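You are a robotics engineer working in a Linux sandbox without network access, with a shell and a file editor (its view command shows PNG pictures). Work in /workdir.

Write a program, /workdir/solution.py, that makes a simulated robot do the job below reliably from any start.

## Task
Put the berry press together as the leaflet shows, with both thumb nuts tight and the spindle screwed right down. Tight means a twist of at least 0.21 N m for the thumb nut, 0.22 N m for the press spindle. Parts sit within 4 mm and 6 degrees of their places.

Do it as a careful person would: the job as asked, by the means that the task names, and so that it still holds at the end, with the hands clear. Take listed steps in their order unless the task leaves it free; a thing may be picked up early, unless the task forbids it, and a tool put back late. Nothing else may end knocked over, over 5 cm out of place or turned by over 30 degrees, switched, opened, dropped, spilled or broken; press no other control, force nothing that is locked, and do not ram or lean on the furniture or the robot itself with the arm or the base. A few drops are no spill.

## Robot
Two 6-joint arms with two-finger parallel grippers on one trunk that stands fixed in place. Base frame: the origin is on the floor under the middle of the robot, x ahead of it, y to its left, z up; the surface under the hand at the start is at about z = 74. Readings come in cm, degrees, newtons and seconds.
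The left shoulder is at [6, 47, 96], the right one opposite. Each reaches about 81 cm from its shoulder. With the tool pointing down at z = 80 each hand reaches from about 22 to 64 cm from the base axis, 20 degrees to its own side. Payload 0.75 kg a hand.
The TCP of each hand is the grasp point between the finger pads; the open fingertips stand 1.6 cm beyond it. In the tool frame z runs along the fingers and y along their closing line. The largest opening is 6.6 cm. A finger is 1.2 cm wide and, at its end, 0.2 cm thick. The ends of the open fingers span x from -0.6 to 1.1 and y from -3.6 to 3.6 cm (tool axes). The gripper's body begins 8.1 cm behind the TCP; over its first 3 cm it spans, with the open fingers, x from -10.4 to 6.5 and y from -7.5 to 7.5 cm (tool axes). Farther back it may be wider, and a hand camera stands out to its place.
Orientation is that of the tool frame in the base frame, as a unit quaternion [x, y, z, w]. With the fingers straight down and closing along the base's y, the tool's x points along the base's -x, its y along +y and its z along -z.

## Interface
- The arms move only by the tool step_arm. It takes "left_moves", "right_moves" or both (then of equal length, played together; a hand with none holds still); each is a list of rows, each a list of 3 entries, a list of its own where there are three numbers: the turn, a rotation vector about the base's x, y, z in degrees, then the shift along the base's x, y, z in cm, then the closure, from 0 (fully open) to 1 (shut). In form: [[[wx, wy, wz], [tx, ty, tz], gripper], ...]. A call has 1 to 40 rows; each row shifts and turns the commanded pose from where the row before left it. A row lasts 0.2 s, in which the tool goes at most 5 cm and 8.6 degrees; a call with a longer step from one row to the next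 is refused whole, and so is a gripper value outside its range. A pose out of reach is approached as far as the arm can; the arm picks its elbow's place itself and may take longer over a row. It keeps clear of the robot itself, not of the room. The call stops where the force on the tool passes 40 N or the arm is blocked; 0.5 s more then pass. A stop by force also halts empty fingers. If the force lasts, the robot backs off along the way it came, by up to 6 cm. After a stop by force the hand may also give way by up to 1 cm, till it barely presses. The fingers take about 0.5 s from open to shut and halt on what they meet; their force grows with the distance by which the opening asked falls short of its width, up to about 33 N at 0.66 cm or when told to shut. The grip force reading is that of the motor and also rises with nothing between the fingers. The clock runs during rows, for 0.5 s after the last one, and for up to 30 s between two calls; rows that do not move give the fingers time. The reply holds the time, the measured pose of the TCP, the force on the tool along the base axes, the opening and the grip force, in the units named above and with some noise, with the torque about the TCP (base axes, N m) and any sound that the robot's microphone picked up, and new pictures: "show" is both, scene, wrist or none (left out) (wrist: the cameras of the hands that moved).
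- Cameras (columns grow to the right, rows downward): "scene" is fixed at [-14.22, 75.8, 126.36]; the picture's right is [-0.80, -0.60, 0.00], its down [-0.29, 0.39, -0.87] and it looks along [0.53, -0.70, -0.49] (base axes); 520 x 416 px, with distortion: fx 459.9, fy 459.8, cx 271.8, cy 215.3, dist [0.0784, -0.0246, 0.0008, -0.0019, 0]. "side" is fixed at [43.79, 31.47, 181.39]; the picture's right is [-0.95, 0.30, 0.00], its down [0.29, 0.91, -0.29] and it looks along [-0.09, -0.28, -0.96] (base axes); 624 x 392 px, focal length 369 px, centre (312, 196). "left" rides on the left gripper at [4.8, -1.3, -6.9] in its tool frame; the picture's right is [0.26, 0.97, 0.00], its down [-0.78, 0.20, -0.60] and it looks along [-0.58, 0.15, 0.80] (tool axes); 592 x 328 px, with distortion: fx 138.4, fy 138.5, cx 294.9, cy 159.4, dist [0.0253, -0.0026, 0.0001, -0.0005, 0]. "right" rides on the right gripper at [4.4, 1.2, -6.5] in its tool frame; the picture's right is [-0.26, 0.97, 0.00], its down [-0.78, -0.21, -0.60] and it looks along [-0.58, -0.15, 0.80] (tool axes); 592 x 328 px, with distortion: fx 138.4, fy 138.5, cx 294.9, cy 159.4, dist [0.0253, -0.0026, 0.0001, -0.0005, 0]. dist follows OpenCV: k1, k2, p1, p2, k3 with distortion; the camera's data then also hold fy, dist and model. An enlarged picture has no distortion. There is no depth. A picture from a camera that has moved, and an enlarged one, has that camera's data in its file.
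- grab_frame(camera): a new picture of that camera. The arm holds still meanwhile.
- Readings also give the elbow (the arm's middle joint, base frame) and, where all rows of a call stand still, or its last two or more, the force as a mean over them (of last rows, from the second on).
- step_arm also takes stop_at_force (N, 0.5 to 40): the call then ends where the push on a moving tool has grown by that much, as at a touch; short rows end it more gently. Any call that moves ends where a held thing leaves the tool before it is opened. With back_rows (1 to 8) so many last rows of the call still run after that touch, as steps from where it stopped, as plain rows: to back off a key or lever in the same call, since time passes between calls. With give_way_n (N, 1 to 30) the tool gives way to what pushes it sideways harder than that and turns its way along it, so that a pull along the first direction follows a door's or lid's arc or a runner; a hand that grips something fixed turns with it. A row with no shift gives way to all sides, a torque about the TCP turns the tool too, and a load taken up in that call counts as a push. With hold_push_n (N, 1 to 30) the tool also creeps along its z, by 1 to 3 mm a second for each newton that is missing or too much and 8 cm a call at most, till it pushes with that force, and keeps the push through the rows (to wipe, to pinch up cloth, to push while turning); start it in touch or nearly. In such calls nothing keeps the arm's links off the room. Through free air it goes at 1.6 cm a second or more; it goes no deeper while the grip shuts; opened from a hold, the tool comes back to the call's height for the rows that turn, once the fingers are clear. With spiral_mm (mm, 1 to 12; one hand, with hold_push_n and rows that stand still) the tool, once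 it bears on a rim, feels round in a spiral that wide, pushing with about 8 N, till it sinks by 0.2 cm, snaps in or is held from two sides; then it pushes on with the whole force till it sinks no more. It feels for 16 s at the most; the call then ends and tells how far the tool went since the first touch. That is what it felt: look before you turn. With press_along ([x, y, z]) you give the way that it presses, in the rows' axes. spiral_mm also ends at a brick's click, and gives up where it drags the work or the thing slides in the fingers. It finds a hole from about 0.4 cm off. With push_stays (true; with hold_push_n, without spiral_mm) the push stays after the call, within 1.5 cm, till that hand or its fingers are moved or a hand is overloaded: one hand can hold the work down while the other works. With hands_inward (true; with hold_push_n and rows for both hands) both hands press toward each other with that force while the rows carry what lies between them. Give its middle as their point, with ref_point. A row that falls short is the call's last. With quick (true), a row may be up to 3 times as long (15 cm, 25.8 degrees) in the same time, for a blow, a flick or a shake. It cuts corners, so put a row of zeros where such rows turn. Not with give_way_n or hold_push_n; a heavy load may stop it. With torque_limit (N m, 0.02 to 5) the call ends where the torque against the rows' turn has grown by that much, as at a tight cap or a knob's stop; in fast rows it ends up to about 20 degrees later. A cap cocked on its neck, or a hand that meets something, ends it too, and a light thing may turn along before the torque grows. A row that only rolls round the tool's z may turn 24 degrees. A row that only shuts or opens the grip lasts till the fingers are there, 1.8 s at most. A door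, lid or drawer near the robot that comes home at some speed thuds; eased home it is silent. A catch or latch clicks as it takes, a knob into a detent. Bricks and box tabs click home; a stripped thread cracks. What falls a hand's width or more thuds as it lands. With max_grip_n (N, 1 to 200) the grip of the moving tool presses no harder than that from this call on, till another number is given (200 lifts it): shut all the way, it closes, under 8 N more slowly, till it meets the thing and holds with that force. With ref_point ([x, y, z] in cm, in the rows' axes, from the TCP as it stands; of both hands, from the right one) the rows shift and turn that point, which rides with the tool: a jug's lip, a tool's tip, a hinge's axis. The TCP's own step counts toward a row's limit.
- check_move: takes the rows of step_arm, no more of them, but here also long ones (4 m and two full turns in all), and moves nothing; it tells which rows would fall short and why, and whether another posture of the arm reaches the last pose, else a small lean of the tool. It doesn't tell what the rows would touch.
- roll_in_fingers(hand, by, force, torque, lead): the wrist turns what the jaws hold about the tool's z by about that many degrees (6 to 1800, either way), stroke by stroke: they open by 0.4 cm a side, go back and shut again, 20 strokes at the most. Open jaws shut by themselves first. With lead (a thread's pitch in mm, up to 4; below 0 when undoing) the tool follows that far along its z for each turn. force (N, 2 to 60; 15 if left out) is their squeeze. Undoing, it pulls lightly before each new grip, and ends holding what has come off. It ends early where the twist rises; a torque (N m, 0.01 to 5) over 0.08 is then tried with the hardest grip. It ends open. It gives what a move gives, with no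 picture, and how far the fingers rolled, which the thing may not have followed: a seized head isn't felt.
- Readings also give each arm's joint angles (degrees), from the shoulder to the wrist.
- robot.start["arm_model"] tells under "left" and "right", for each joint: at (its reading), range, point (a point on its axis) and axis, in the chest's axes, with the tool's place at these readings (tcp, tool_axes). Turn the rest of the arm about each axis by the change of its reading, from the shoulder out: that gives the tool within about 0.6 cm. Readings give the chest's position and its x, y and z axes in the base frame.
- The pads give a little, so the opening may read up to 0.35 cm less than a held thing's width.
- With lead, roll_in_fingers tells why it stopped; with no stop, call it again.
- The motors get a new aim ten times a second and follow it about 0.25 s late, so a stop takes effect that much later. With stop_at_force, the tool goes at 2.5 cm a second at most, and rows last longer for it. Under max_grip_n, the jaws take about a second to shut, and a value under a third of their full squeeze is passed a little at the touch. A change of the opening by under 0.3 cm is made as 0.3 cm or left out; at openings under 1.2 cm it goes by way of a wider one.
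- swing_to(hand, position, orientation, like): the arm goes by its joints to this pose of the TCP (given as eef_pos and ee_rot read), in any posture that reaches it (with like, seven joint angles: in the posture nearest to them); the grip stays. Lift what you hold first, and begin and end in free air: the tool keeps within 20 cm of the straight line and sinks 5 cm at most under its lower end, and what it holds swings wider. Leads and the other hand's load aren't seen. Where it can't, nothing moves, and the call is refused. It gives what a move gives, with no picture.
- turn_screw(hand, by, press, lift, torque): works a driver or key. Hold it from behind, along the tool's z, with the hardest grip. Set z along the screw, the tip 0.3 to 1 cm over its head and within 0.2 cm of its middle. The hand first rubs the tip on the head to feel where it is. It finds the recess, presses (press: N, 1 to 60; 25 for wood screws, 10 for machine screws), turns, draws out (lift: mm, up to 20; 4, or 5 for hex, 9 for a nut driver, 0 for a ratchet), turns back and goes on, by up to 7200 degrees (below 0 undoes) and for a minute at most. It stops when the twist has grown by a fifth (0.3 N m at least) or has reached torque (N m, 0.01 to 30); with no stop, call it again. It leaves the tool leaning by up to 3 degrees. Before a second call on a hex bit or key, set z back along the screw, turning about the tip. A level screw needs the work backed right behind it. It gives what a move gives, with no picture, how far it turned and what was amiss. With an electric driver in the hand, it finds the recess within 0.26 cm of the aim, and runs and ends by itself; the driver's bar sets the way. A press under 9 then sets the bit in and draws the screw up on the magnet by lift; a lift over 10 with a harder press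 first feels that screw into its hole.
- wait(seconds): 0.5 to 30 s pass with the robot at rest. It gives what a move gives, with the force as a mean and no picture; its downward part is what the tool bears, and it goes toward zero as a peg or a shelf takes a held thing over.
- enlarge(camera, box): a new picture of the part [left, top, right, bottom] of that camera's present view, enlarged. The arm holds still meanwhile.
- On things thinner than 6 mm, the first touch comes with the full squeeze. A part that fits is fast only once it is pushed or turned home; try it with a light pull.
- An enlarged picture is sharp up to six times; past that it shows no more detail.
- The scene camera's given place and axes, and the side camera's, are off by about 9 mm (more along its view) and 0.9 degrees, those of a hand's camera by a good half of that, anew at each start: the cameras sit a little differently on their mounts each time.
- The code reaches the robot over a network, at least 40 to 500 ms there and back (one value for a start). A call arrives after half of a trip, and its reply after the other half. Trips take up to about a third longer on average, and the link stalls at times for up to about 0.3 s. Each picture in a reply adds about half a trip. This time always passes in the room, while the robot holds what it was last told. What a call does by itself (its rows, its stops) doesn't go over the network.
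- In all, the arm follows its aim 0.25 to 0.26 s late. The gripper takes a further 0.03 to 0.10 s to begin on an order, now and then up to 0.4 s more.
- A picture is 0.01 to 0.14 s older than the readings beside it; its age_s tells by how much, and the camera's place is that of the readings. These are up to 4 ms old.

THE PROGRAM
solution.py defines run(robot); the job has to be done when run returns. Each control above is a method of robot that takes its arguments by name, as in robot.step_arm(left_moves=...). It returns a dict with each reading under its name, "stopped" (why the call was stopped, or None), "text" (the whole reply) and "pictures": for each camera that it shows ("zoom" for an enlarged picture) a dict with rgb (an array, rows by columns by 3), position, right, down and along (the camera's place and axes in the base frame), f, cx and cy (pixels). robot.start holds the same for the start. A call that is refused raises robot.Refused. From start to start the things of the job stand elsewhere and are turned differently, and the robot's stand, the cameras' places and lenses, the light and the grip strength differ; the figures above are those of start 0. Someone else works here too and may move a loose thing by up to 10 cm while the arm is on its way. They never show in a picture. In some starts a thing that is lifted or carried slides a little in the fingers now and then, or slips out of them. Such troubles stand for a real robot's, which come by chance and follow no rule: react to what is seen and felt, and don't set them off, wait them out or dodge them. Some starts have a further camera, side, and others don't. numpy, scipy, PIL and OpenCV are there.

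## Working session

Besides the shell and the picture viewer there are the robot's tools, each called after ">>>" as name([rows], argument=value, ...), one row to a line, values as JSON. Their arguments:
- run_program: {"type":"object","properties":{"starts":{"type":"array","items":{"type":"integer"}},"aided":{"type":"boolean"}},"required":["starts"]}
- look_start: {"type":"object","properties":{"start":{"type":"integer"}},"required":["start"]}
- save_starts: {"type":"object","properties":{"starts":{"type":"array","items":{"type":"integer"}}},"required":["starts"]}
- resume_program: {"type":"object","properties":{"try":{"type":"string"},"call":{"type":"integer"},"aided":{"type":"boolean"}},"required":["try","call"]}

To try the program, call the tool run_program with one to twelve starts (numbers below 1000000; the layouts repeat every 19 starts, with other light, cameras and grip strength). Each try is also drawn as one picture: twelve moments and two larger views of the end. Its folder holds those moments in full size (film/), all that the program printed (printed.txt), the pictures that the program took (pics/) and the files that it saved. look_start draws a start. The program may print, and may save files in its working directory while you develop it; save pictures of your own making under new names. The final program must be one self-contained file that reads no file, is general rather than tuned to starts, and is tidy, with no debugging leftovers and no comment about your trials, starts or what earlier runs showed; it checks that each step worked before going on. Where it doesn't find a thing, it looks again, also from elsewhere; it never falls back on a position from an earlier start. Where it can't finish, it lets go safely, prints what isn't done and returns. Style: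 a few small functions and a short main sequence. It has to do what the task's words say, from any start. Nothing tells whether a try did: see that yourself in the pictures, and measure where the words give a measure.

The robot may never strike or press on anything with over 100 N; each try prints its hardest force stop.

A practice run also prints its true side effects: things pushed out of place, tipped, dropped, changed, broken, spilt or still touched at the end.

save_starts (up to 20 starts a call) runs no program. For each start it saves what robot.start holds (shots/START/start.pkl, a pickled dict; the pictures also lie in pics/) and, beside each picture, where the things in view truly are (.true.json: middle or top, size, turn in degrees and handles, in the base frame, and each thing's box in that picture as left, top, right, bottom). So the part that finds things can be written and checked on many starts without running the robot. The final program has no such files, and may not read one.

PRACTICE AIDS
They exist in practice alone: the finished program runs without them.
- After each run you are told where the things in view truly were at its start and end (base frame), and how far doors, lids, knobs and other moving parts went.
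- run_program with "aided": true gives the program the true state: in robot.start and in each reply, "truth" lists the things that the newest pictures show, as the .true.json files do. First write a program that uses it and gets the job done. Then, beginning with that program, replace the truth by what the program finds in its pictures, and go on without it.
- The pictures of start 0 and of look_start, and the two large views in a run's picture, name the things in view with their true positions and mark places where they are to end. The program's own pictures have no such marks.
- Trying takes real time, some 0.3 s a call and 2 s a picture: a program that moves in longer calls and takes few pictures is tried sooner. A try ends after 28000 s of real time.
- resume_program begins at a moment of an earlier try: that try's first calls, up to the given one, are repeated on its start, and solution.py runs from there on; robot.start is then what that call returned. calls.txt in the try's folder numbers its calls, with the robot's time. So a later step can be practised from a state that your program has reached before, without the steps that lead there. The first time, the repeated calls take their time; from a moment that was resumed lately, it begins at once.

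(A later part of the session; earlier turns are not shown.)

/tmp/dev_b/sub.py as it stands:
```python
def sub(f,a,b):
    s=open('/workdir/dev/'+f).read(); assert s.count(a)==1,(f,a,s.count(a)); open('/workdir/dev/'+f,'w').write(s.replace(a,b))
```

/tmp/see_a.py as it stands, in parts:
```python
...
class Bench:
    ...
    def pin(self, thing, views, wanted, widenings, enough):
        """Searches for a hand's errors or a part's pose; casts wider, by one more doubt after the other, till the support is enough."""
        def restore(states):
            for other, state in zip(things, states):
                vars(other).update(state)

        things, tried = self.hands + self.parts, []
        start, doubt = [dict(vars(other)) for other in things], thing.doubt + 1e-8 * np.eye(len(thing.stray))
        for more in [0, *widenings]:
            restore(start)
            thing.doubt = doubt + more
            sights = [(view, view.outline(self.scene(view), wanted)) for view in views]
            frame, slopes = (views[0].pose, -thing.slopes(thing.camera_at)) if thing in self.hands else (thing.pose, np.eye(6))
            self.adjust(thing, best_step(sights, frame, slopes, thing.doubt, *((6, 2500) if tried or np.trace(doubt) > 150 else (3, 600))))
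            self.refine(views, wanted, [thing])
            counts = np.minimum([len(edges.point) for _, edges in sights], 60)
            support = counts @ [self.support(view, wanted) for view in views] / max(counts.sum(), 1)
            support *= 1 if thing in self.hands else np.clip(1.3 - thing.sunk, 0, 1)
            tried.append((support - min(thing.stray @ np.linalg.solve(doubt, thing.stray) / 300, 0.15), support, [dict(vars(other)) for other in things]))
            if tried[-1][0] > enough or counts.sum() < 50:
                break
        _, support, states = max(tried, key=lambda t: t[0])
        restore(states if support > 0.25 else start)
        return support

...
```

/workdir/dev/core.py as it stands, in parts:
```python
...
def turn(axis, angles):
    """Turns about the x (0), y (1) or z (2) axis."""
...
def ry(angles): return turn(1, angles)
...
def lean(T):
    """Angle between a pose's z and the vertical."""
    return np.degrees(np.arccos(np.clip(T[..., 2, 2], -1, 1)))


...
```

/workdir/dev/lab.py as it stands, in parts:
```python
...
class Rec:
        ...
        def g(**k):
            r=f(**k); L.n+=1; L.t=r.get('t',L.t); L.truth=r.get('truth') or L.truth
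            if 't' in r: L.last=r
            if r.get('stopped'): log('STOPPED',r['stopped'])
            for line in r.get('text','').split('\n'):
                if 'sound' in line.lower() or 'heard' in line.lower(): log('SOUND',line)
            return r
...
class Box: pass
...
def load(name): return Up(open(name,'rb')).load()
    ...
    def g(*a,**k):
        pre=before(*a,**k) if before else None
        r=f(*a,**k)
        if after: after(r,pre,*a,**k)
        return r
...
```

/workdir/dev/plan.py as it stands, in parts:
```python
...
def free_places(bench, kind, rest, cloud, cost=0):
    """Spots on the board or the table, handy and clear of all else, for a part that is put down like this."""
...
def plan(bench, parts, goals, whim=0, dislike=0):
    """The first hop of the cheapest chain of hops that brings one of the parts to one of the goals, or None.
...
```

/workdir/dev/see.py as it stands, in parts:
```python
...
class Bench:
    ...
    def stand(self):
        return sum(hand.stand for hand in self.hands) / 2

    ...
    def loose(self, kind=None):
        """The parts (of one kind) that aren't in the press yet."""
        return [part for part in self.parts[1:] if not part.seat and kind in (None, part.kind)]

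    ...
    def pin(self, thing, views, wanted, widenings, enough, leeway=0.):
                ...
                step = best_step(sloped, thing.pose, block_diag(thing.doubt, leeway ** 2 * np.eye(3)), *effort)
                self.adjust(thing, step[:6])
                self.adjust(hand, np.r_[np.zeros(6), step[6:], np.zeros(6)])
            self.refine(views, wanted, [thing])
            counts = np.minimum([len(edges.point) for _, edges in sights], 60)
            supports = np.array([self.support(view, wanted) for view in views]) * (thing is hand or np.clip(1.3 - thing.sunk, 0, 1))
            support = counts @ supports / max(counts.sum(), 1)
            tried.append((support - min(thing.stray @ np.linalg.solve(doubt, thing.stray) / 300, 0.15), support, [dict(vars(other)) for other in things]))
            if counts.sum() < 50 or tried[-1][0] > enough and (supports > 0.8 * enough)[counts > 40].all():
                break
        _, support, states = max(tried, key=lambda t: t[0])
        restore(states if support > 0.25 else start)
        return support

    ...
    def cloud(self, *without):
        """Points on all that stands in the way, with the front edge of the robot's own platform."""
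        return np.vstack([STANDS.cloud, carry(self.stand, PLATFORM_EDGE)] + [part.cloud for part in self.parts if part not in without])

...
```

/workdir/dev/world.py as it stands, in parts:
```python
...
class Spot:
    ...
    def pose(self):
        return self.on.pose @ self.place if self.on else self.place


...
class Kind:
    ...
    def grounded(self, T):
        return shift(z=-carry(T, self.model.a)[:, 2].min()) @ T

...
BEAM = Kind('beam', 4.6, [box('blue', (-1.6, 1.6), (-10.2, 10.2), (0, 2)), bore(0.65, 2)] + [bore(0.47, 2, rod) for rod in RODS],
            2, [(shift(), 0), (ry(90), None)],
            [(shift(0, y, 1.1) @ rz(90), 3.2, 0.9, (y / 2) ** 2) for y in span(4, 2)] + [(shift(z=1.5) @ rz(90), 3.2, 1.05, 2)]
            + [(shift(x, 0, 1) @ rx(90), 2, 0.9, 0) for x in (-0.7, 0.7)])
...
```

```bash
cd /workdir/dev; cp /tmp/see_a.py see.py; python - <<'E'
from sub import sub
sub('see.py',"""            support = counts @ [self.support(view, wanted) for view in views] / max(counts.sum(), 1)
            support *= 1 if thing in self.hands else np.clip(1.3 - thing.sunk, 0, 1)
""","""            supports = np.array([self.support(view, wanted) for view in views]) * (thing in self.hands or np.clip(1.3 - thing.sunk, 0, 1))
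            support = counts @ supports / max(counts.sum(), 1)
""")
sub('see.py',"if tried[-1][0] > enough or counts.sum() < 50:","if counts.sum() < 50 or tried[-1][0] > enough and (supports > 0.8 * enough)[counts > 40].all():")
E
cat > o24.py <<'E'
import sys; from lab import *
n,b,*_=load('/workdir/runs/034_start37/ck665.pkl'); part=b.loose(BEAM)[0]; print(part.middle,lean(part.pose),b.stand[:3,3],b.hands[0].base[:3,3])
goals=free_places(b,BEAM,BEAM.grounded(ry(45)),b.cloud(part)); print([(g.pose[:3,3],g.cost) for g in goals])
hop=plan(b,[part],goals); print(hop and (hop.hand.side,hop.width,hop.spot.pose[:3,3],180-lean(part.pose@hop.grasp),180-lean(hop.spot.pose@hop.turn@hop.grasp)))
E
python o24.py; (python offl2.py 0 1 2 3 4 5 6 7 8 9 > /tmp/p1.txt 2>&1 &); timeout 560 python offl2.py 10 11 12 13 14 15 16 17 18; cat /tmp/p1.txt
```

```text
[-21.93  29.93   0.38] 89.5515551318593 [-45.07   8.18 -75.04] [-44.21   7.5  -75.2 ]
[(array([-16.  ,  12.  ,   1.13]), np.float64(0.0)), (array([-16.  ,  20.  ,   1.13]), np.float64(0.0)), (array([ 6.  , 16.  ,  1.13]), np.float64(0.0)), (array([ 6.  , 26.  ,  1.13]), np.float64(0.0)), (array([-14.  , -18.  ,   1.13]), np.float64(0.0)), (array([-12.  , -14.  ,   1.13]), np.float64(0.0)), (array([-12.  , -22.  ,   1.13]), np.float64(0.0)), (array([-18.  , -48.  ,  -0.07]), np.float64(1.2)), (array([ -8.  , -16.  ,   1.13]), np.float64(0.0)), (array([ -2.  , -20.  ,   1.13]), np.float64(0.0)), (array([-14.  ,  48.  ,  -0.07]), np.float64(1.2)), (array([-6.  , 48.  , -0.07]), np.float64(1.2)), (array([-14.  , -48.  ,  -0.07]), np.float64(1.2)), (array([ -8.  , -18.  ,   1.13]), np.float64(0.0)), (array([  0.  , -18.  ,   1.13]), np.float64(0.0)), (array([ -4.  , -24.  ,   1.13]), np.float64(0.0)), (array([-12.  ,  42.  ,  -0.07]),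 np.float64(1.2)), (array([-14.  , -44.  ,  -0.07]), np.float64(1.2)), (array([ -2.  , -20.  ,   1.13]), np.float64(0.0)), (array([ -8.  , -26.  ,   1.13]), np.float64(0.0)), (array([-14.  ,  46.  ,  -0.07]), np.float64(1.2)), (array([-6.  , 48.  , -0.07]), np.float64(1.2)), (array([-14.  , -48.  ,  -0.07]), np.float64(1.2)), (array([-14.  ,  12.  ,   1.13]), np.float64(0.0)), (array([-14.  ,  20.  ,   1.13]), np.float64(0.0)), (array([ 8.  , 16.  ,  1.13]), np.float64(0.0)), (array([ 8.  , 26.  ,  1.13]), np.float64(0.0)), (array([-12.  , -18.  ,   1.13]), np.float64(0.0)), (array([-10.  , -14.  ,   1.13]), np.float64(0.0)), (array([-10.  , -22.  ,   1.13]), np.float64(0.0)), (array([ -8.  , -14.  ,   1.13]), np.float64(0.0)), (array([ -2.  , -18.  ,   1.13]), np.float64(0.0)), (array([-14.  ,  48.  ,  -0.07]), np.float64(1.2)), (array([-6.  , 48.  , -0.07]), np.float64(1.2)), (array([-14.  , -46.  ,  -0.07]), np.float64(1.2)), (array([ -8.  , -16.  ,   1.13]), np.float64(0.0)), (array([  0.  , -16.  ,   1.13]), np.float64(0.0)), (array([ -4.  , -22.  ,   1.13]), np.float64(0.0)), (array([-12.  ,  44.  ,  -0.07]), np.float64(1.2)), (array([-14.  , -42.  ,  -0.07]), np.float64(1.2)), (array([ -2.  , -18.  ,   1.13]), np.float64(0.0)), (array([ -8.  , -24.  ,   1.13]), np.float64(0.0)), (array([-14.  ,  46.  ,  -0.07]), np.float64(1.2)), (array([-6.  , 48.  , -0.07]), np.float64(1.2)), (array([-14.  , -48.  ,  -0.07]), np.float64(1.2)), (array([-18.  ,  48.  ,  -0.07]), np.float64(1.2))]
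('left', np.float64(2.0), array([-14.  ,  20.  ,   1.13]), np.float64(0.5183000381275349), np.float64(45.0))
10 (45, 7) [-0.  0.] [-2.  2.] BASE L6/7[-2.  2.] STAVE: L25/8#7 L8/0#6 L25/0#1 L8/0#2 L14/8#0 L14/15#3 L14/8#5 L14/15#4 HOOP: R14/0 L14/8#0 RAM: R24/31>45#0 POST: L24/22#1 L24/0#0 BEAM: L32/0#0 NUT: L28/15#1 R28/0 L28/0#0 SPINDLE: R18/0 L22/15>75#0 BACK 17s
11 (45, 2) [-2.5  0. ] [-6.   3.5] BASE L6/8[-2.5 -0. ] L6/7[-3.5  3.5] STAVE: L25/8#7 L8/0#6 L25/8#2 L14/7#1 L14/0#0 L14/15#3 L14/8#5 L25/8 L14/0#4 HOOP: R14/15#0 RAM: R24/9>22#0 POST: L24/22#1 L24/0#0 BEAM: L32/32>0#0 NUT: R28/8#1 R28/8 L28/8#0 SPINDLE: R15/30#0 BACK L0/22p23[ 4.1 -2.9] 15s
12 (45, -3) [-2. -0.] [-5. -3.] BASE R6/8[-2.  0.] R6/7[-3. -3.] STAVE: L14/0 R25/15#1 L14/30#2 L25/30#7 L14/0 R8/0#6 L14/0 R14/8#0 L14/22#5 L14/0 R14/8#3 L14/15#4 HOOP: R14/0#0 RAM: R24/8#0 POST: L24/15#0 L24/0 R24/0#1 BEAM: L32/30#0 NUT: R28/1>22#0 R28/0#1 SPINDLE: R15/8#0 BACK R0/38[3.3 3.7] 22s
13 (45, -3) [-2. -0.] [-5. -3.] BASE R6/0[-2.  0.] R6/7[-3. -3.] STAVE: L14/0 R25/8#1 L14/30#2 L25/30#7 L14/0 R8/0#6 L14/0 R14/8#0 L14/22#5 L14/0 R14/8#3 L14/15#4 HOOP: R14/0#0 RAM: R24/8#0 POST: L24/15#0 L24/0 R24/0#1 BEAM: R32/30#0 NUT: R28/22#0 R28/0#1 SPINDLE: R22/15>75#0 BACK R0/38[3.3 3.7] 23s
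14 (55, 2) [-9.  0.] [-14.   5.] beam L32/0 BASE L9/21[-5. -0.] L6/15[-4. -0.] L6/7[-3.5  3.5] L6/7[-1.5  1.5] STAVE: L25/8#7 L8/0#6 L25/0#1 L8/0#2 L14/8#0 L14/8#3 L14/8#5 L14/7#4 HOOP: R14/22e33#0 RAM: R24/30#0 POST: L24/22#1 L24/15#0 BEAM: L32/0#0 NUT: R28/0>22#1 R28/7 L28/8#0 SPINDLE: R22/23>45 R22/15>75#0 BACK L0/38[ 3.3 -3.7] L0/22[ 4.1 -2.9] R0/22[4.1 2.9] 17s
15 (40, -8) [-0.  0.] [-0.  0.] BASE STAVE: R25/22#7 L14/0 R8/0#6 L14/38#2 L14/0 R14/8#1 L14/30#5 L14/7 R14/0#0 L14/0 R14/8#3 L14/0 R14/0#4 HOOP: R14/0#0 RAM: R24/0#0 POST: L24/22#0 L24/0 R24/0#1 BEAM: L32/38#0 NUT: R28/15#0 R28/15#1 SPINDLE: R22/15>75#0 BACK 26s
16 (45, -13) [-0.  0.] [-0.  0.] BASE STAVE: R25/15#7 R14/38#6 R25/30#2 L14/0 R14/15#1 L14/0 R14/0#0 L14/0 R14/22#5 L14/0 R14/22#3 L14/0 R14/15#4 HOOP: R14/0#0 RAM: R24/0#0 POST: L24/38#0 L24/8 R24/8#1 BEAM: R32/22#0 NUT: R28/15#0 R28/0#1 SPINDLE: R22/6>15 R22/15>75#0 BACK 27s
17 (55, 2) [-9.  0.] [-14.   5.] beam L20/2>45 BASE L9/21[-5. -0.] L6/15[-4. -0.] L6/7[-3.5  3.5] L6/7[-1.5  1.5] STAVE: L25/8#7 L8/0#6 L25/0#1 L8/0#2 L14/8#0 L14/8#3 L14/8#5 L14/7#4 HOOP: R14/22e33#0 RAM: R24/9>30#0 POST: L24/22#1 L24/15#0 BEAM: L32/45>0#0 NUT: R28/15#1 R28/0>52p24#0 SPINDLE: R15/30#0 BACK L0/38[ 3.3 -3.7] L0/22[ 4.1 -2.9] R0/22[4.1 2.9] 12s
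18 (45, -8) [-0. -0.] [-1.5 -1.5] BASE R6/7[-1.5 -1.5] STAVE: R25/30#1 L14/38#2 R25/45#7 L14/0 R8/0#6 L14/0 R14/8#0 L14/38#5 L14/0 R14/8#3 L14/0 R14/0#4 HOOP: R14/0#0 RAM: R24/7#0 POST: L24/30#0 L24/0 R24/0#1 BEAM: L20/3>45 R32/22#0 NUT: R28/5>30#0 R28/0#1 SPINDLE: R18/0 R22/15>75#0 BACK 26s
0 (45, 7) [-0.  0.] [-2.  2.] BASE L6/7[-2.  2.] STAVE: L25/8#7 L8/0#6 L25/0#1 L8/0#2 L14/8#0 L14/15#3 L14/8#5 L14/15#4 HOOP: R14/0 L14/0#0 RAM: R24/38#0 POST: L24/22#1 L24/0#0 BEAM: L32/8#0 NUT: R28/22#1 R28/0 L28/0#0 SPINDLE: R22/15>75#0 BACK 15s
1 (45, 2) [-2.  0.] [-5.5  3.5] beam L32/0 BASE L6/8[-2. -0.] L6/7[-3.5  3.5] STAVE: L25/8#7 L14/38#6 L25/0#1 L8/0#2 L14/8#0 L14/8#3 L14/8#5 L14/15#4 HOOP: R14/15#0 RAM: R24/22#0 POST: L24/22#1 L24/0#0 BEAM: L32/0#0 NUT: R28/8>30#1 R28/8>45#0 SPINDLE: R18/0 R22/22>68#0 BACK L0/38[ 3.3 -3.7] 15s
2 (50, -8) [-2. -0.] [-5. -3.] BASE R6/0[-2.  0.] R6/7[-3. -3.] STAVE: L14/8 R25/8#1 L14/52e33#2 L14/8 R25/0#7 L14/8 R8/0#6 L14/8 R14/8#0 L14/45#5 L14/8 R14/8#3 L14/15 R14/0#4 HOOP: R14/0#0 RAM: R24/16>8#0 POST: L24/30#0 L24/15 R24/0#1 BEAM: R32/30#0 NUT: R28/2>22#0 R28/0#1 SPINDLE: R18/0 R22/15>75#0 BACK R0/38p21[3.3 3.7] 30s
3 (40, -8) [-0.  0.] [-0.  0.] BASE STAVE: R25/22#7 L14/0 R8/0#6 L25/15#2 L14/0 R14/8#1 L14/30#5 L14/0 R14/0#0 L14/0 R14/8#3 L14/0 R14/0#4 HOOP: R14/0#0 RAM: R24/0#0 POST: L24/22#0 L24/0 R24/0#1 BEAM: L32/15 R32/0#0 NUT: R28/15#0 R28/15#1 SPINDLE: R22/15>75#0 BACK 29s
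4 (40, 2) [-0.  0.] [-2.5  2.5] BASE L6/7[-2.5  2.5] STAVE: L25/8#6 L14/15#7 L25/0#2 L14/7#1 L14/0#0 L14/15#3 L14/8#5 L14/15#4 HOOP: R14/7#0 RAM: R24/22#0 POST: L24/22#1 L24/0#0 BEAM: L32/15#0 NUT: R28/7#1 R28/15 R28/45#0 SPINDLE: R15/22#0 BACK 13s
5 (40, 2) [-0.  0.] [-2.5  2.5] BASE L6/7[-2.5  2.5] STAVE: L25/8#6 L14/15#7 L25/0#2 L14/7#1 L14/0#0 L14/15#3 L14/8#5 L14/15#4 HOOP: R14/7#0 RAM: R24/22#0 POST: L24/22#1 L24/0#0 BEAM: L32/0#0 NUT: R28/0#1 R28/30 R28/45#0 SPINDLE: R22/15>75#0 BACK 14s
6 (55, -3) [-0. -0.] [-9. -9.] ram R24/0 BASE R9/17[-3.5 -3.5] R6/7[-3.5 -3.5] R6/7[-1.9 -1.9] STAVE: L14/0 R25/15#1 L14/0 R14/30#2 L14/0 R25/15#7 L14/0 R8/0#6 L14/0 R14/15#0 L14/0 R14/15#5 L14/8 R14/15#3 L14/15 R14/15#4 HOOP: R14/9>0#0 RAM: R24/8#0 POST: L24/38#0 L24/15 R24/15#1 BEAM: L32/0 R32/0#0 NUT: R28/2>22#0 R28/0#1 SPINDLE: R15/8#0 BACK R0/38p21[3.3 3.7] R0/38p22[3.3 3.7] 30s
7 (45, 7) [-0.  0.] [-2.  2.] BASE L6/7[-2.  2.] STAVE: L25/8#7 L8/0#6 L25/0#1 L8/0#2 L14/8#0 L14/15#3 L14/8#5 L14/15#4 HOOP: R14/0 L14/8#0 RAM: R24/21>45#0 POST: L24/22#1 L24/0#0 BEAM: L32/18>0#0 NUT: L28/15#1 R28/0 L28/0#0 SPINDLE: R18/0 L22/15>75#0 BACK 17s
8 (40, 2) [-0.  0.] [-2.5  2.5] BASE L6/7[-2.5  2.5] STAVE: L25/8#6 L14/15#7 L25/0#2 L14/7#1 L14/0#0 L14/15#3 L14/8#5 L14/15#4 HOOP: R14/8#0 RAM: R24/11>22#0 POST: L24/22#1 L24/0#0 BEAM: L32/0#0 NUT: R28/0#1 R28/18>68#0 SPINDLE: R15/22#0 BACK 12s
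```

>>> run_program(starts=[41,46,47,50,52,54,55,56], aided=true)

```text
start 41: the program ran to its end; ended at 2105 s after 1301 calls; force stops 0; side effects: none; picture: runs/037_start41/film.png
truly, at the start (base frame, cm): oak stave middle [32.5, 9.0, 79.3], turned -90.0 degrees; oak stave middle [32.5, 14.5, 79.3], turned -90.0 degrees; oak stave middle [32.5, 20.0, 79.3], turned -90.0 degrees; oak stave middle [32.5, 25.5, 79.3], turned -90.0 degrees; oak stave middle [39.5, 9.0, 79.3], turned -90.0 degrees; oak stave middle [39.5, 14.5, 79.3], turned -90.0 degrees; oak stave middle [39.5, 20.0, 79.3], turned -90.0 degrees; oak stave middle [39.5, 25.5, 79.3], turned -90.0 degrees; basket hoop middle [35.5, -28.5, 76.0], turned -90.0 degrees; press ram middle [32.4, -40.2, 79.9], turned 7.0 degrees; press beam middle [22.7, 10.2, 76.2], turned 81.0 degrees; hollow post middle [47.5, 12.0, 80.7], turned -90.0 degrees; hollow post middle [47.5, 20.0, 80.7], turned -90.0 degrees; thumb nut middle [23.6, -21.7, 76.0], turned 96.0 degrees; thumb nut middle [22.3, -40.4, 76.0], turned -139.0 degrees; press spindle middle [50.2, -36.7, 76.3], turned -113.0 degrees
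truly, at the end (base frame, cm): oak stave middle [43.2, -11.2, 81.3], turned 134.0 degrees; oak stave middle [44.5, -8.1, 81.3], turned 179.0 degrees; oak stave middle [35.5, -8.0, 81.3], turned 179.0 degrees; oak stave middle [40.1, -3.5, 81.3], turned 89.0 degrees; oak stave middle [36.8, -11.2, 81.3], turned -135.0 degrees; oak stave middle [40.0, -12.5, 81.3], turned 90.0 degrees; oak stave middle [43.3, -4.9, 81.3], turned -136.0 degrees; oak stave middle [36.9, -4.8, 81.3], turned 134.0 degrees; basket hoop middle [40.0, -8.0, 84.4], turned -90.0 degrees; press ram middle [40.0, -8.1, 81.9], turned 22.0 degrees; press beam middle [40.0, -8.1, 89.2], turned 89.0 degrees; hollow post middle [40.2, 0.5, 82.7], turned -145.0 degrees; hollow post middle [39.9, -16.6, 82.7], turned -75.0 degrees; thumb nut middle [40.1, 0.5, 91.0], turned -39.0 degrees; thumb nut middle [40.0, -16.7, 91.0], turned 133.0 degrees; press spindle middle [40.0, -8.1, 90.7], turned -119.0 degrees
left: None

start 46: the program ran to its end; ended at 1871 s after 1015 calls; force stops 0; side effects: none; picture: runs/037_start46/film.png
truly, at the start (base frame, cm): oak stave middle [32.5, 19.0, 79.3], turned -90.0 degrees; oak stave middle [32.5, 24.5, 79.3], turned -90.0 degrees; oak stave middle [32.5, 30.0, 79.3], turned -90.0 degrees; oak stave middle [32.5, 35.5, 79.3], turned -90.0 degrees; oak stave middle [39.5, 19.0, 79.3], turned -90.0 degrees; oak stave middle [39.5, 24.5, 79.3], turned -90.0 degrees; oak stave middle [39.5, 30.0, 79.3], turned -90.0 degrees; oak stave middle [39.5, 35.5, 79.3], turned -90.0 degrees; basket hoop middle [33.3, -19.3, 76.0], turned 176.0 degrees; press ram middle [24.4, -39.0, 79.5], turned -169.0 degrees; press beam middle [25.0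, 27.0, 76.2], turned -90.0 degrees; hollow post middle [47.5, 22.0, 80.7], turned -90.0 degrees; hollow post middle [47.5, 30.0, 80.7], turned -90.0 degrees; thumb nut middle [20.0, -28.0, 75.3], turned 54.0 degrees; thumb nut middle [35.6, -32.6, 76.0], turned 156.0 degrees; press spindle middle [45.0, -31.0, 78.9], turned -90.0 degrees
truly, at the end (base frame, cm): oak stave middle [41.4, 4.6, 81.3], turned 179.0 degrees; oak stave middle [33.8, 1.6, 81.3], turned -136.0 degrees; oak stave middle [32.5, 4.7, 81.3], turned 179.0 degrees; oak stave middle [36.9, 0.3, 81.3], turned 89.0 degrees; oak stave middle [33.8, 7.9, 81.3], turned 134.0 degrees; oak stave middle [40.1, 1.4, 81.3], turned -46.0 degrees; oak stave middle [37.0, 9.2, 81.3], turned 90.0 degrees; oak stave middle [40.2, 7.8, 81.3], turned -136.0 degrees; basket hoop middle [36.9, 4.6, 84.4], turned 89.0 degrees; press ram middle [37.1, 4.8, 81.9], turned 10.0 degrees; press beam middle [37.0, 4.7, 89.2], turned -91.0 degrees; hollow post middle [36.8, -4.0, 82.7], turned -128.0 degrees; hollow post middle [37.1, 13.3, 82.7], turned -143.0 degrees; thumb nut middle [37.1, 13.3, 91.0], turned -146.0 degrees; thumb nut middle [36.8, -3.9, 91.0], turned -133.0 degrees; press spindle middle [37.0, 4.7, 90.7], turned -121.0 degrees
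Trying again: no grasp is found for the base
Trying again: no grasp is found for the base
Trying again: no grasp is found for the base
Trying again: no grasp is found for the base
Trying again: no grasp is found for the base
Trying again: no grasp is found for the base
Trying again: no grasp is found for the base
Trying again: no grasp is found for the base
left: pushing the base back to its place

start 47: the program ran to its end; ended at 2334 s after 1424 calls; force stops 0; side effects: none; picture: runs/037_start47/film.png
truly, at the start (base frame, cm): oak stave middle [37.5, 4.0, 79.3], turned -90.0 degrees; oak stave middle [37.5, 9.5, 79.3], turned -90.0 degrees; oak stave middle [37.5, 15.0, 79.3], turned -90.0 degrees; oak stave middle [37.5, 20.5, 79.3], turned -90.0 degrees; oak stave middle [44.5, 4.0, 79.3], turned -90.0 degrees; oak stave middle [44.5, 9.5, 79.3], turned -90.0 degrees; oak stave middle [44.5, 15.0, 79.3], turned -90.0 degrees; oak stave middle [44.5, 20.5, 79.3], turned -90.0 degrees; basket hoop middle [40.5, -33.5, 76.0], turned -90.0 degrees; press ram middle [53.4, -50.8, 79.9], turned 125.0 degrees; press beam middle [38.5, 28.3, 75.0], turned 4.0 degrees; hollow post middle [52.5, 7.0, 80.7], turned -90.0 degrees; hollow post middle [52.5, 15.0, 80.7], turned -90.0 degrees; thumb nut middle [25.0, -29.1, 75.3], turned 92.0 degrees; thumb nut middle [29.5, -43.0, 76.0], turned -90.0 degrees; press spindle middle [47.7, -43.7, 76.3], turned 150.0 degrees
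truly, at the end (base frame, cm): oak stave middle [48.2, -16.0, 81.3], turned 138.0 degrees; oak stave middle [44.8, -8.4, 81.3], turned -88.0 degrees; oak stave middle [41.6, -9.8, 81.3], turned -43.0 degrees; oak stave middle [40.6, -13.0, 81.3], turned -178.0 degrees; oak stave middle [45.0, -17.3, 81.3], turned -88.0 degrees; oak stave middle [48.0, -9.6, 81.3], turned 47.0 degrees; oak stave middle [41.9, -16.1, 81.3], turned -133.0 degrees; oak stave middle [49.4, -12.7, 81.3], turned 2.0 degrees; basket hoop middle [45.0, -12.8, 84.4], turned -88.0 degrees; press ram middle [45.0, -12.8, 81.9], turned 156.0 degrees; press beam middle [44.9, -12.8, 89.2], turned 92.0 degrees; hollow post middle [44.7, -4.3, 82.7], turned -148.0 degrees; hollow post middle [45.2, -21.5, 82.7], turned -126.0 degrees; thumb nut middle [45.2, -21.5, 91.0], turned 48.0 degrees; thumb nut middle [44.6, -4.3, 91.0], turned -34.0 degrees; press spindle middle [44.9, -12.8, 90.7], turned 64.0 degrees
Trying again: the beam has slid in the fingers
Trying again: the nut slipped out of the fingers
left: None

start 50: the program ran to its end; ended at 2484 s after 1252 calls; force stops 2, the hardest at 56 N; side effects: none; picture: runs/037_start50/film.png
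truly, at the start (base frame, cm): oak stave middle [37.5, 14.0, 79.3], turned -90.0 degrees; oak stave middle [37.5, 19.5, 79.3], turned -90.0 degrees; oak stave middle [37.5, 25.0, 79.3], turned -90.0 degrees; oak stave middle [37.5, 30.5, 79.3], turned -90.0 degrees; oak stave middle [44.5, 14.0, 79.3], turned -90.0 degrees; oak stave middle [44.5, 19.5, 79.3], turned -90.0 degrees; oak stave middle [44.5, 25.0, 79.3], turned -90.0 degrees; oak stave middle [44.5, 30.5, 79.3], turned -90.0 degrees; basket hoop middle [40.5, -23.5, 76.0], turned -90.0 degrees; press ram middle [28.5, -40.4, 79.9], turned -95.0 degrees; press beam middle [29.8, 16.9, 76.2], turned -96.0 degrees; hollow post middle [52.5, 17.0, 80.7], turned -90.0 degrees; hollow post middle [52.5, 25.0, 80.7], turned -90.0 degrees; thumb nut middle [24.9, -25.7, 75.0], turned -162.0 degrees; thumb nut middle [40.0, -32.1, 76.0], turned -104.0 degrees; press spindle middle [50.0, -36.0, 78.9], turned -90.0 degrees
truly, at the end (base frame, cm): oak stave middle [42.5, -8.2, 81.3], turned 92.0 degrees; oak stave middle [39.3, -7.0, 81.3], turned -133.0 degrees; oak stave middle [39.0, -0.7, 81.3], turned 137.0 degrees; oak stave middle [37.8, -3.9, 81.3], turned -178.0 degrees; oak stave middle [45.4, -0.4, 81.3], turned -133.0 degrees; oak stave middle [45.6, -6.7, 81.3], turned -43.0 degrees; oak stave middle [46.8, -3.5, 81.3], turned -178.0 degrees; oak stave middle [42.1, 0.8, 81.3], turned 92.0 degrees; basket hoop middle [42.3, -3.7, 84.4], turned -88.0 degrees; press ram middle [42.3, -3.8, 81.9], turned -107.0 degrees; press beam middle [42.3, -3.8, 89.2], turned 92.0 degrees; hollow post middle [42.0, 4.8, 82.7], turned -125.0 degrees; hollow post middle [42.7, -12.3, 82.7], turned -80.0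 degrees; thumb nut middle [42.0, 4.9, 91.0], turned 54.0 degrees; thumb nut middle [42.7, -12.3, 91.0], turned -58.0 degrees; press spindle middle [42.3, -3.8, 90.7], turned -146.0 degrees
Trying again: the fingers missed the stave
left: None

start 52: the program ran to its end; ended at 2901 s after 1870 calls; force stops 34, the hardest at 50 N; side effects: none; picture: runs/037_start52/film.png
truly, at the start (base frame, cm): oak stave middle [47.5, 19.0, 79.3], turned -90.0 degrees; oak stave middle [47.5, 24.5, 79.3], turned -90.0 degrees; oak stave middle [47.5, 30.0, 79.3], turned -90.0 degrees; oak stave middle [47.5, 35.5, 79.3], turned -90.0 degrees; oak stave middle [54.5, 19.0, 79.3], turned -90.0 degrees; oak stave middle [54.5, 24.5, 79.3], turned -90.0 degrees; oak stave middle [54.5, 30.0, 79.3], turned -90.0 degrees; oak stave middle [54.5, 35.5, 79.3], turned -90.0 degrees; basket hoop middle [50.5, -18.5, 76.0], turned -90.0 degrees; press ram middle [48.1, -33.8, 79.9], turned 150.0 degrees; press beam middle [36.7, 15.2, 76.2], turned -84.0 degrees; hollow post middle [62.5, 22.0, 80.7], turned -90.0 degrees; hollow post middle [62.5, 30.0, 80.7], turned -90.0 degrees; thumb nut middle [34.7, -19.8, 75.0], turned -93.0 degrees; thumb nut middle [36.6, -30.5, 76.0], turned -132.0 degrees; press spindle middle [65.7, -27.4, 76.6], turned 122.0 degrees
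truly, at the end (base frame, cm): oak stave middle [48.0, 0.1, 81.3], turned 4.0 degrees; oak stave middle [49.1, 3.3, 81.3], turned -41.0 degrees; oak stave middle [49.6, -3.0, 81.3], turned -131.0 degrees; oak stave middle [52.8, -4.0, 81.3], turned 94.0 degrees; oak stave middle [55.9, -2.5, 81.3], turned -41.0 degrees; oak stave middle [55.4, 3.8, 81.3], turned 49.0 degrees; oak stave middle [52.1, 4.9, 81.3], turned -86.0 degrees; oak stave middle [57.0, 0.7, 81.3], turned -176.0 degrees; basket hoop middle [52.5, 0.5, 84.4], turned -86.0 degrees; press ram middle [52.4, 0.5, 81.9], turned 65.0 degrees; press beam middle [52.6, 0.3, 89.2], turned -85.0 degrees; hollow post middle [53.2, -8.2, 82.7], turned -123.0 degrees; hollow post middle [51.9, 8.9, 82.7], turned -138.0 degrees; thumb nut middle [53.2, -8.2, 91.0], turned 57.0 degrees; thumb nut middle [51.9, 9.0, 91.0], turned 75.0 degrees; press spindle middle [52.6, 0.3, 90.7], turned 97.0 degrees
left: None

start 54: the program ran to its end; ended at 2211 s after 1377 calls; force stops 0; side effects: none; picture: runs/037_start54/film.png
truly, at the start (base frame, cm): oak stave middle [37.5, 4.0, 79.3], turned -90.0 degrees; oak stave middle [37.5, 9.5, 79.3], turned -90.0 degrees; oak stave middle [37.5, 15.0, 79.3], turned -90.0 degrees; oak stave middle [37.5, 20.5, 79.3], turned -90.0 degrees; oak stave middle [44.5, 4.0, 79.3], turned -90.0 degrees; oak stave middle [44.5, 9.5, 79.3], turned -90.0 degrees; oak stave middle [44.5, 15.0, 79.3], turned -90.0 degrees; oak stave middle [44.5, 20.5, 79.3], turned -90.0 degrees; basket hoop middle [40.5, -33.5, 76.0], turned -90.0 degrees; press ram middle [41.0, -46.0, 79.9], turned -90.0 degrees; press beam middle [31.7, 10.3, 76.2], turned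 -90.0 degrees; hollow post middle [52.5, 7.0, 80.7], turned -90.0 degrees; hollow post middle [52.5, 15.0, 80.7], turned -90.0 degrees; thumb nut middle [28.0, -31.7, 76.0], turned -74.0 degrees; thumb nut middle [29.2, -41.5, 76.0], turned 101.0 degrees; press spindle middle [58.2, -43.5, 75.4], turned 153.0 degrees
truly, at the end (base frame, cm): oak stave middle [48.0, -15.8, 81.3], turned 137.0 degrees; oak stave middle [44.6, -8.3, 81.3], turned -88.0 degrees; oak stave middle [41.5, -9.7, 81.3], turned -43.0 degrees; oak stave middle [40.2, -12.9, 81.3], turned -178.0 degrees; oak stave middle [44.9, -17.3, 81.3], turned -88.0 degrees; oak stave middle [47.8, -9.5, 81.3], turned 47.0 degrees; oak stave middle [49.2, -12.6, 81.3], turned 2.0 degrees; oak stave middle [41.6, -16.1, 81.3], turned -134.0 degrees; basket hoop middle [44.8, -12.8, 84.4], turned -89.0 degrees; press ram middle [44.8, -12.7, 81.9], turned -54.0 degrees; press beam middle [44.7, -12.7, 89.2], turned -88.0 degrees; hollow post middle [44.4, -4.3, 82.7], turned -142.0 degrees; hollow post middle [44.9, -21.3, 82.7], turned -81.0 degrees; thumb nut middle [45.0, -21.4, 91.0], turned 145.0 degrees; thumb nut middle [44.5, -4.2, 91.0], turned 94.0 degrees; press spindle middle [44.7, -12.7, 90.7], turned 31.0 degrees
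Trying again: the spindle slipped out of the fingers
left: None

start 55: the program ran to its end; ended at 3295 s after 1661 calls; force stops 0; side effects: none; picture: runs/037_start55/film.png
truly, at the start (base frame, cm): oak stave middle [47.5, 19.0, 79.3], turned -90.0 degrees; oak stave middle [47.5, 24.5, 79.3], turned -90.0 degrees; oak stave middle [47.5, 30.0, 79.3], turned -90.0 degrees; oak stave middle [47.5, 35.5, 79.3], turned -90.0 degrees; oak stave middle [54.5, 19.0, 79.3], turned -90.0 degrees; oak stave middle [54.5, 24.5, 79.3], turned -90.0 degrees; oak stave middle [54.5, 30.0, 79.3], turned -90.0 degrees; oak stave middle [54.5, 35.5, 79.3], turned -90.0 degrees; basket hoop middle [50.5, -18.5, 76.0], turned -90.0 degrees; press ram middle [41.9, -39.1, 79.5], turned -27.0 degrees; press beam middle [33.6, 17.6, 75.6], turned 92.0 degrees; hollow post middle [62.5, 22.0, 80.7], turned -90.0 degrees; hollow post middle [62.5, 30.0, 80.7], turned -90.0 degrees; thumb nut middle [34.9, -18.5, 75.2], turned -136.0 degrees; thumb nut middle [38.9, -28.7, 76.0], turned -99.0 degrees; press spindle middle [60.0, -31.0, 78.9], turned -90.0 degrees
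truly, at the end (base frame, cm): oak stave middle [37.7, 7.0, 82.3], turned 177.0 degrees; oak stave middle [38.9, 9.8, 82.3], turned -48.0 degrees; oak stave middle [39.3, 4.6, 82.3], turned -137.0 degrees; oak stave middle [41.3, 2.7, 81.4], turned 88.0 degrees; oak stave middle [44.2, 3.6, 81.3], turned -47.0 degrees; oak stave middle [44.4, 9.8, 81.3], turned -137.0 degrees; oak stave middle [41.6, 11.1, 81.4], turned -93.0 degrees; oak stave middle [45.7, 6.6, 81.3], turned 178.0 degrees; basket hoop middle [42.5, 7.3, 83.2], turned -92.0 degrees; press ram middle [41.3, 6.8, 81.9], turned 113.0 degrees; press beam middle [41.2, 6.8, 89.2], turned 87.0 degrees; hollow post middle [41.7, 15.4, 82.7], turned -145.0 degrees; hollow post middle [40.9, -1.7, 82.7], turned -55.0 degrees; thumb nut middle [41.6, 15.4, 91.0], turned 65.0 degrees; thumb nut middle [40.9, -1.7, 91.0], turned -29.0 degrees; press spindle middle [41.3, 6.7, 90.7], turned -25.0 degrees
Trying again: the post has slid in the fingers
left: tightening a spindle

start 56: the program ran to its end; ended at 2614 s after 1707 calls; force stops 0; side effects: none; picture: runs/037_start56/film.png
truly, at the start (base frame, cm): oak stave middle [37.5, 9.0, 79.3], turned -90.0 degrees; oak stave middle [37.5, 14.5, 79.3], turned -90.0 degrees; oak stave middle [37.5, 20.0, 79.3], turned -90.0 degrees; oak stave middle [37.5, 25.5, 79.3], turned -90.0 degrees; oak stave middle [44.5, 9.0, 79.3], turned -90.0 degrees; oak stave middle [44.5, 14.5, 79.3], turned -90.0 degrees; oak stave middle [44.5, 20.0, 79.3], turned -90.0 degrees; oak stave middle [44.5, 25.5, 79.3], turned -90.0 degrees; basket hoop middle [40.5, -28.5, 76.0], turned -90.0 degrees; press ram middle [26.4, -44.5, 79.9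], turned 178.0 degrees; press beam middle [23.2, 21.9, 75.6], turned -87.0 degrees; hollow post middle [52.5, 12.0, 80.7], turned -90.0 degrees; hollow post middle [52.5, 20.0, 80.7], turned -90.0 degrees; thumb nut middle [24.9, -32.4, 75.1], turned 59.0 degrees; thumb nut middle [33.2, -42.3, 76.0], turned 30.0 degrees; press spindle middle [46.8, -39.6, 76.3], turned 169.0 degrees
truly, at the end (base frame, cm): oak stave middle [43.7, -5.2, 81.3], turned -121.0 degrees; oak stave middle [45.2, -11.3, 81.3], turned -31.0 degrees; oak stave middle [39.0, -12.8, 81.3], turned -121.0 degrees; oak stave middle [40.3, -4.6, 81.3], turned 103.0 degrees; oak stave middle [42.4, -13.4, 81.3], turned 104.0 degrees; oak stave middle [45.7, -8.0, 81.3], turned -166.0 degrees; oak stave middle [37.5, -6.6, 81.3], turned 149.0 degrees; oak stave middle [37.0, -10.0, 81.3], turned -166.0 degrees; basket hoop middle [41.3, -9.0, 84.4], turned -76.0 degrees; press ram middle [41.4, -9.0, 81.9], turned 132.0 degrees; press beam middle [41.4, -9.0, 89.2], turned -77.0 degrees; hollow post middle [39.4, -0.6, 82.7], turned -144.0 degrees; hollow post middle [43.4, -17.3, 82.7], turned -80.0 degrees; thumb nut middle [39.3, -0.6, 91.0], turned -131.0 degrees; thumb nut middle [43.4, -17.3, 91.0], turned 24.0 degrees; press spindle middle [41.4, -9.0, 90.7], turned -120.0 degrees
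Trying again: the post has slid in the fingers
Trying again: the beam does not go down
Trying again: the beam does not go down
Trying again: the nut slipped out of the fingers
Trying again: the nut slipped out of the fingers
left: None
```

```bash
cd /workdir; cat lg.sh; grep -E "DONE|FAILED|MISHAP|STOPPED|SOUND|FORGET" runs/037_start55/log.txt | cut -c1-170
```

```text
#!/bin/bash
# lg.sh run from to : compact log
awk -v a=$2 -v b=$3 '{n=substr($1,2)+0; if(n>=a&&n<=b)print}' runs/$1/log.txt | sed 's/ M \[[^]]*\]//; s/  */ /g; s/\[ /[/g; s/ \]/]/g; s/ hand \[[^]]*\]//; s/ lead \[[^]]*\]//; s/\(miss \[[^ ]* [^ ]* [^ ]*\)[^]]*/\1/; s/ [0-9]*s\]/]/; s/\([^0-9]\)0\./\1./g; s/follow/f/' | grep -v ' open ' | cut -c1-200
[69 107s] DONE make_room  mishaps 0 cpu 27 rss 519
[84 136s] STOPPED stopped in row 3 (left hand): the arm was blocked; the commanded pose is now the measured one
[111 176s] STOPPED stopped in row 3 (left hand): the arm was blocked; the commanded pose is now the measured one
[133 209s] STOPPED stopped in row 3 (left hand): the arm was blocked; the commanded pose is now the measured one
[153 237s] STOPPED stopped in row 3 (left hand): the arm was blocked; the commanded pose is now the measured one
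[176 276s] DONE slide_base  mishaps 0 cpu 43 rss 503
[217 345s] DONE slide_base  mishaps 0 cpu 50 rss 500
[262 408s] DONE fill stave mishaps 0 cpu 63 rss 499
[295 459s] DONE fill stave mishaps 0 cpu 72 rss 499
[327 508s] DONE fill stave mishaps 0 cpu 79 rss 499
[375 581s] DONE fill stave mishaps 0 cpu 93 rss 498
[408 633s] DONE fill stave mishaps 0 cpu 101 rss 498
[440 683s] DONE fill stave mishaps 0 cpu 110 rss 498
[473 734s] DONE fill stave mishaps 0 cpu 120 rss 498
[518 801s] DONE fill stave mishaps 0 cpu 133 rss 498
[551 855s] DONE fill hoop mishaps 0 cpu 142 rss 498
[590 923s] DONE fill ram mishaps 0 cpu 152 rss 498
[629 982s] MISHAP the post has slid in the fingers
[687 1076s] DONE fill post mishaps 1 cpu 175 rss 498
[725 1145s] DONE fill post mishaps 0 cpu 184 rss 498
[763 1203s] DONE fill beam mishaps 0 cpu 192 rss 498
[797 1254s] DONE fill nut mishaps 0 cpu 200 rss 498
[988 1671s] STOPPED stopped in row 17 (right hand): the torque grew by the amount asked; the commanded pose is now the measured one
[999 1692s] STOPPED stopped in row 10 (right hand): the torque grew by the amount asked; the commanded pose is now the measured one
[1002 1696s] DONE tighten nut mishaps 0 cpu 237 rss 498
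[1042 1748s] DONE fill nut mishaps 0 cpu 244 rss 498
[1143 2010s] STOPPED stopped in row 4 (left hand): the torque grew by the amount asked; the commanded pose is now the measured one
[1154 2024s] STOPPED stopped in row 4 (left hand): the torque grew by the amount asked; the commanded pose is now the measured one
[1157 2029s] DONE tighten nut mishaps 0 cpu 256 rss 497
[1201 2090s] DONE fill spindle mishaps 0 cpu 266 rss 498
[1660 3288s] FAILED tighten spindle mishaps 0 cpu 348 rss 498
```

```bash
cd /workdir; for s in 41 46 47 50 52 54 56; do echo == $s; grep -E "FAILED|MISHAP|STOPPED|SOUND|FORGET|RSS" runs/037_start$s/log.txt | cut -c1-150 | awk '{k=$3 $4 $5 $6; if(k!=p||c<2)print; if(k==p)c++; else c=0; p=k}'; grep DONE runs/037_start$s/log.txt | awk '{printf "%s ", $NF}'; echo; done
```

```text
== 41
[958 1418s] STOPPED stopped in row 5 (left hand): the torque grew by the amount asked; the commanded pose is now the measured one
[969 1433s] STOPPED stopped in row 7 (left hand): the torque grew by the amount asked; the commanded pose is now the measured one
[1102 1716s] STOPPED stopped in row 17 (right hand): the torque grew by the amount asked; the commanded pose is now the measured one
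[1301 2105s] RSS 529
476 476 476 469 458 454 451 450 449 449 449 449 449 449 449 449 449 448 448 448 448 448 448 
== 46
[690 1161s] STOPPED stopped in row 8 (right hand): the torque grew by the amount asked; the commanded pose is now the measured one
[701 1179s] STOPPED stopped in row 10 (right hand): the torque grew by the amount asked; the commanded pose is now the measured one
[835 1489s] STOPPED stopped in row 10 (left hand): the torque grew by the amount asked; the commanded pose is now the measured one
[1014 1866s] MISHAP no grasp is found for the base
[1014 1866s] MISHAP no grasp is found for the base
[1014 1866s] MISHAP no grasp is found for the base
[1014 1866s] FAILED slide_base  mishaps 8 cpu 237 rss 415
[1015 1871s] RSS 441
439 439 431 425 422 417 417 416 416 416 416 416 416 415 415 415 415 415 415 415 415 415 
== 47
[720 1026s] MISHAP the beam has slid in the fingers
[1014 1550s] STOPPED stopped in row 9 (right hand): the torque grew by the amount asked; the commanded pose is now the measured one
[1025 1569s] STOPPED stopped in row 10 (right hand): the torque grew by the amount asked; the commanded pose is now the measured one
[1155 1849s] STOPPED stopped in row 5 (right hand): the torque grew by the amount asked; the commanded pose is now the measured one
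[1167 1866s] MISHAP the nut slipped out of the fingers
[1167 1866s] FORGET nut [-1.15 -6.87 15.82] true-est [ 1.35 -1.63 -0.02] tilt 0 yaw 52.0
[1185 1889s] STOPPED stopped in row 5 (right hand): the torque grew by the amount asked; the commanded pose is now the measured one
[1409 2312s] STOPPED stopped in row 4 (right hand): the torque grew by the amount asked; the commanded pose is now the measured one
[1420 2326s] STOPPED stopped in row 4 (right hand): the torque grew by the amount asked; the commanded pose is now the measured one
[1424 2334s] RSS 434
430 430 430 422 414 412 408 406 406 406 405 405 405 405 405 405 405 405 405 407 407 407 407 
== 50
[54 96s] STOPPED stopped in row 3 (right hand): the arm was blocked; the commanded pose is now the measured one
[74 128s] STOPPED stopped in row 3 (right hand): the arm was blocked; the commanded pose is now the measured one
[173 306s] MISHAP the fingers missed the stave
[883 1645s] STOPPED stopped in row 22 (left hand): the torque grew by the amount asked; the commanded pose is now the measured one
[896 1669s] STOPPED stopped in row 10 (left hand): the torque grew by the amount asked; the commanded pose is now the measured one
[1031 2000s] STOPPED stopped in row 11 (right hand): the torque grew by the amount asked; the commanded pose is now the measured one
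[1252 2484s] RSS 439
407 394 390 384 381 381 380 380 380 380 380 380 380 380 380 379 379 379 379 379 379 379 379 
== 52
[86 120s] STOPPED stopped in row 3 (left hand): the arm was blocked; the commanded pose is now the measured one
[105 144s] STOPPED stopped in row 3 (left hand): the arm was blocked; the commanded pose is now the measured one
[127 172s] STOPPED stopped in row 3 (left hand): the arm was blocked; the commanded pose is now the measured one
[1870 2901s] RSS 511
503 492 490 488 487 486 486 486 485 485 485 485 485 485 485 485 485 485 485 484 485 484 485 
== 54
[964 1446s] STOPPED stopped in row 3 (right hand): the torque grew by the amount asked; the commanded pose is now the measured one
[975 1460s] STOPPED stopped in row 3 (right hand): the torque grew by the amount asked; the commanded pose is now the measured one
[1107 1742s] STOPPED stopped in row 20 (right hand): the torque grew by the amount asked; the commanded pose is now the measured one
[1162 1824s] MISHAP the spindle slipped out of the fingers
[1162 1824s] FORGET spindle [-16.1    7.56  15.22] true-est [ -0.4    2.64 -14.12] tilt 90 yaw 21.0
[1362 2190s] STOPPED stopped in row 9 (right hand): the torque grew by the amount asked; the commanded pose is now the measured one
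[1373 2203s] STOPPED stopped in row 4 (right hand): the torque grew by the amount asked; the commanded pose is now the measured one
[1377 2211s] RSS 493
480 480 480 469 464 460 457 454 454 454 454 453 453 453 453 453 453 453 453 453 455 455 455 
== 56
[547 757s] MISHAP the post has slid in the fingers
[686 942s] FORGET beam [-14.66  19.97   1.68] true-est [-0.14 -0.57 -0.08] tilt 90 yaw -90.0
[720 979s] FORGET beam [-14.84  20.     1.95] true-est [ 0.44 -0.7  -0.35] tilt 90 yaw -89.0
[753 1015s] FORGET beam [-14.71  20.     1.84] true-est [ 2.31 -0.5  -0.84] tilt 0 yaw -90.0
[855 1129s] MISHAP the beam does not go down
[944 1218s] MISHAP the beam does not go down
[1277 1794s] STOPPED stopped in row 18 (right hand): the held thing left the tool; the commanded pose is now the measured one
[1278 1795s] MISHAP the nut slipped out of the fingers
[1278 1795s] FORGET nut [-2.41  9.   16.71] true-est [-1.69 -1.3  -0.91] tilt 0 yaw -136.0
[1294 1831s] STOPPED stopped in row 22 (right hand): the held thing left the tool; the commanded pose is now the measured one
[1295 1832s] MISHAP the nut slipped out of the fingers
[1295 1832s] FORGET nut [-3.86  7.72 16.04] true-est [-2.24 -0.22 -0.24] tilt 0 yaw -129.0
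[1333 1884s] STOPPED stopped in row 5 (right hand): the torque grew by the amount asked; the commanded pose is now the measured one
[1344 1899s] STOPPED stopped in row 5 (right hand): the torque grew by the amount asked; the commanded pose is now the measured one
[1475 2180s] STOPPED stopped in row 17 (right hand): the torque grew by the amount asked; the commanded pose is now the measured one
[1707 2614s] RSS 599
599 599 595 586 579 578 575 574 573 573 573 573 573 572 572 572 572 574 574 574 574 574 574 
```

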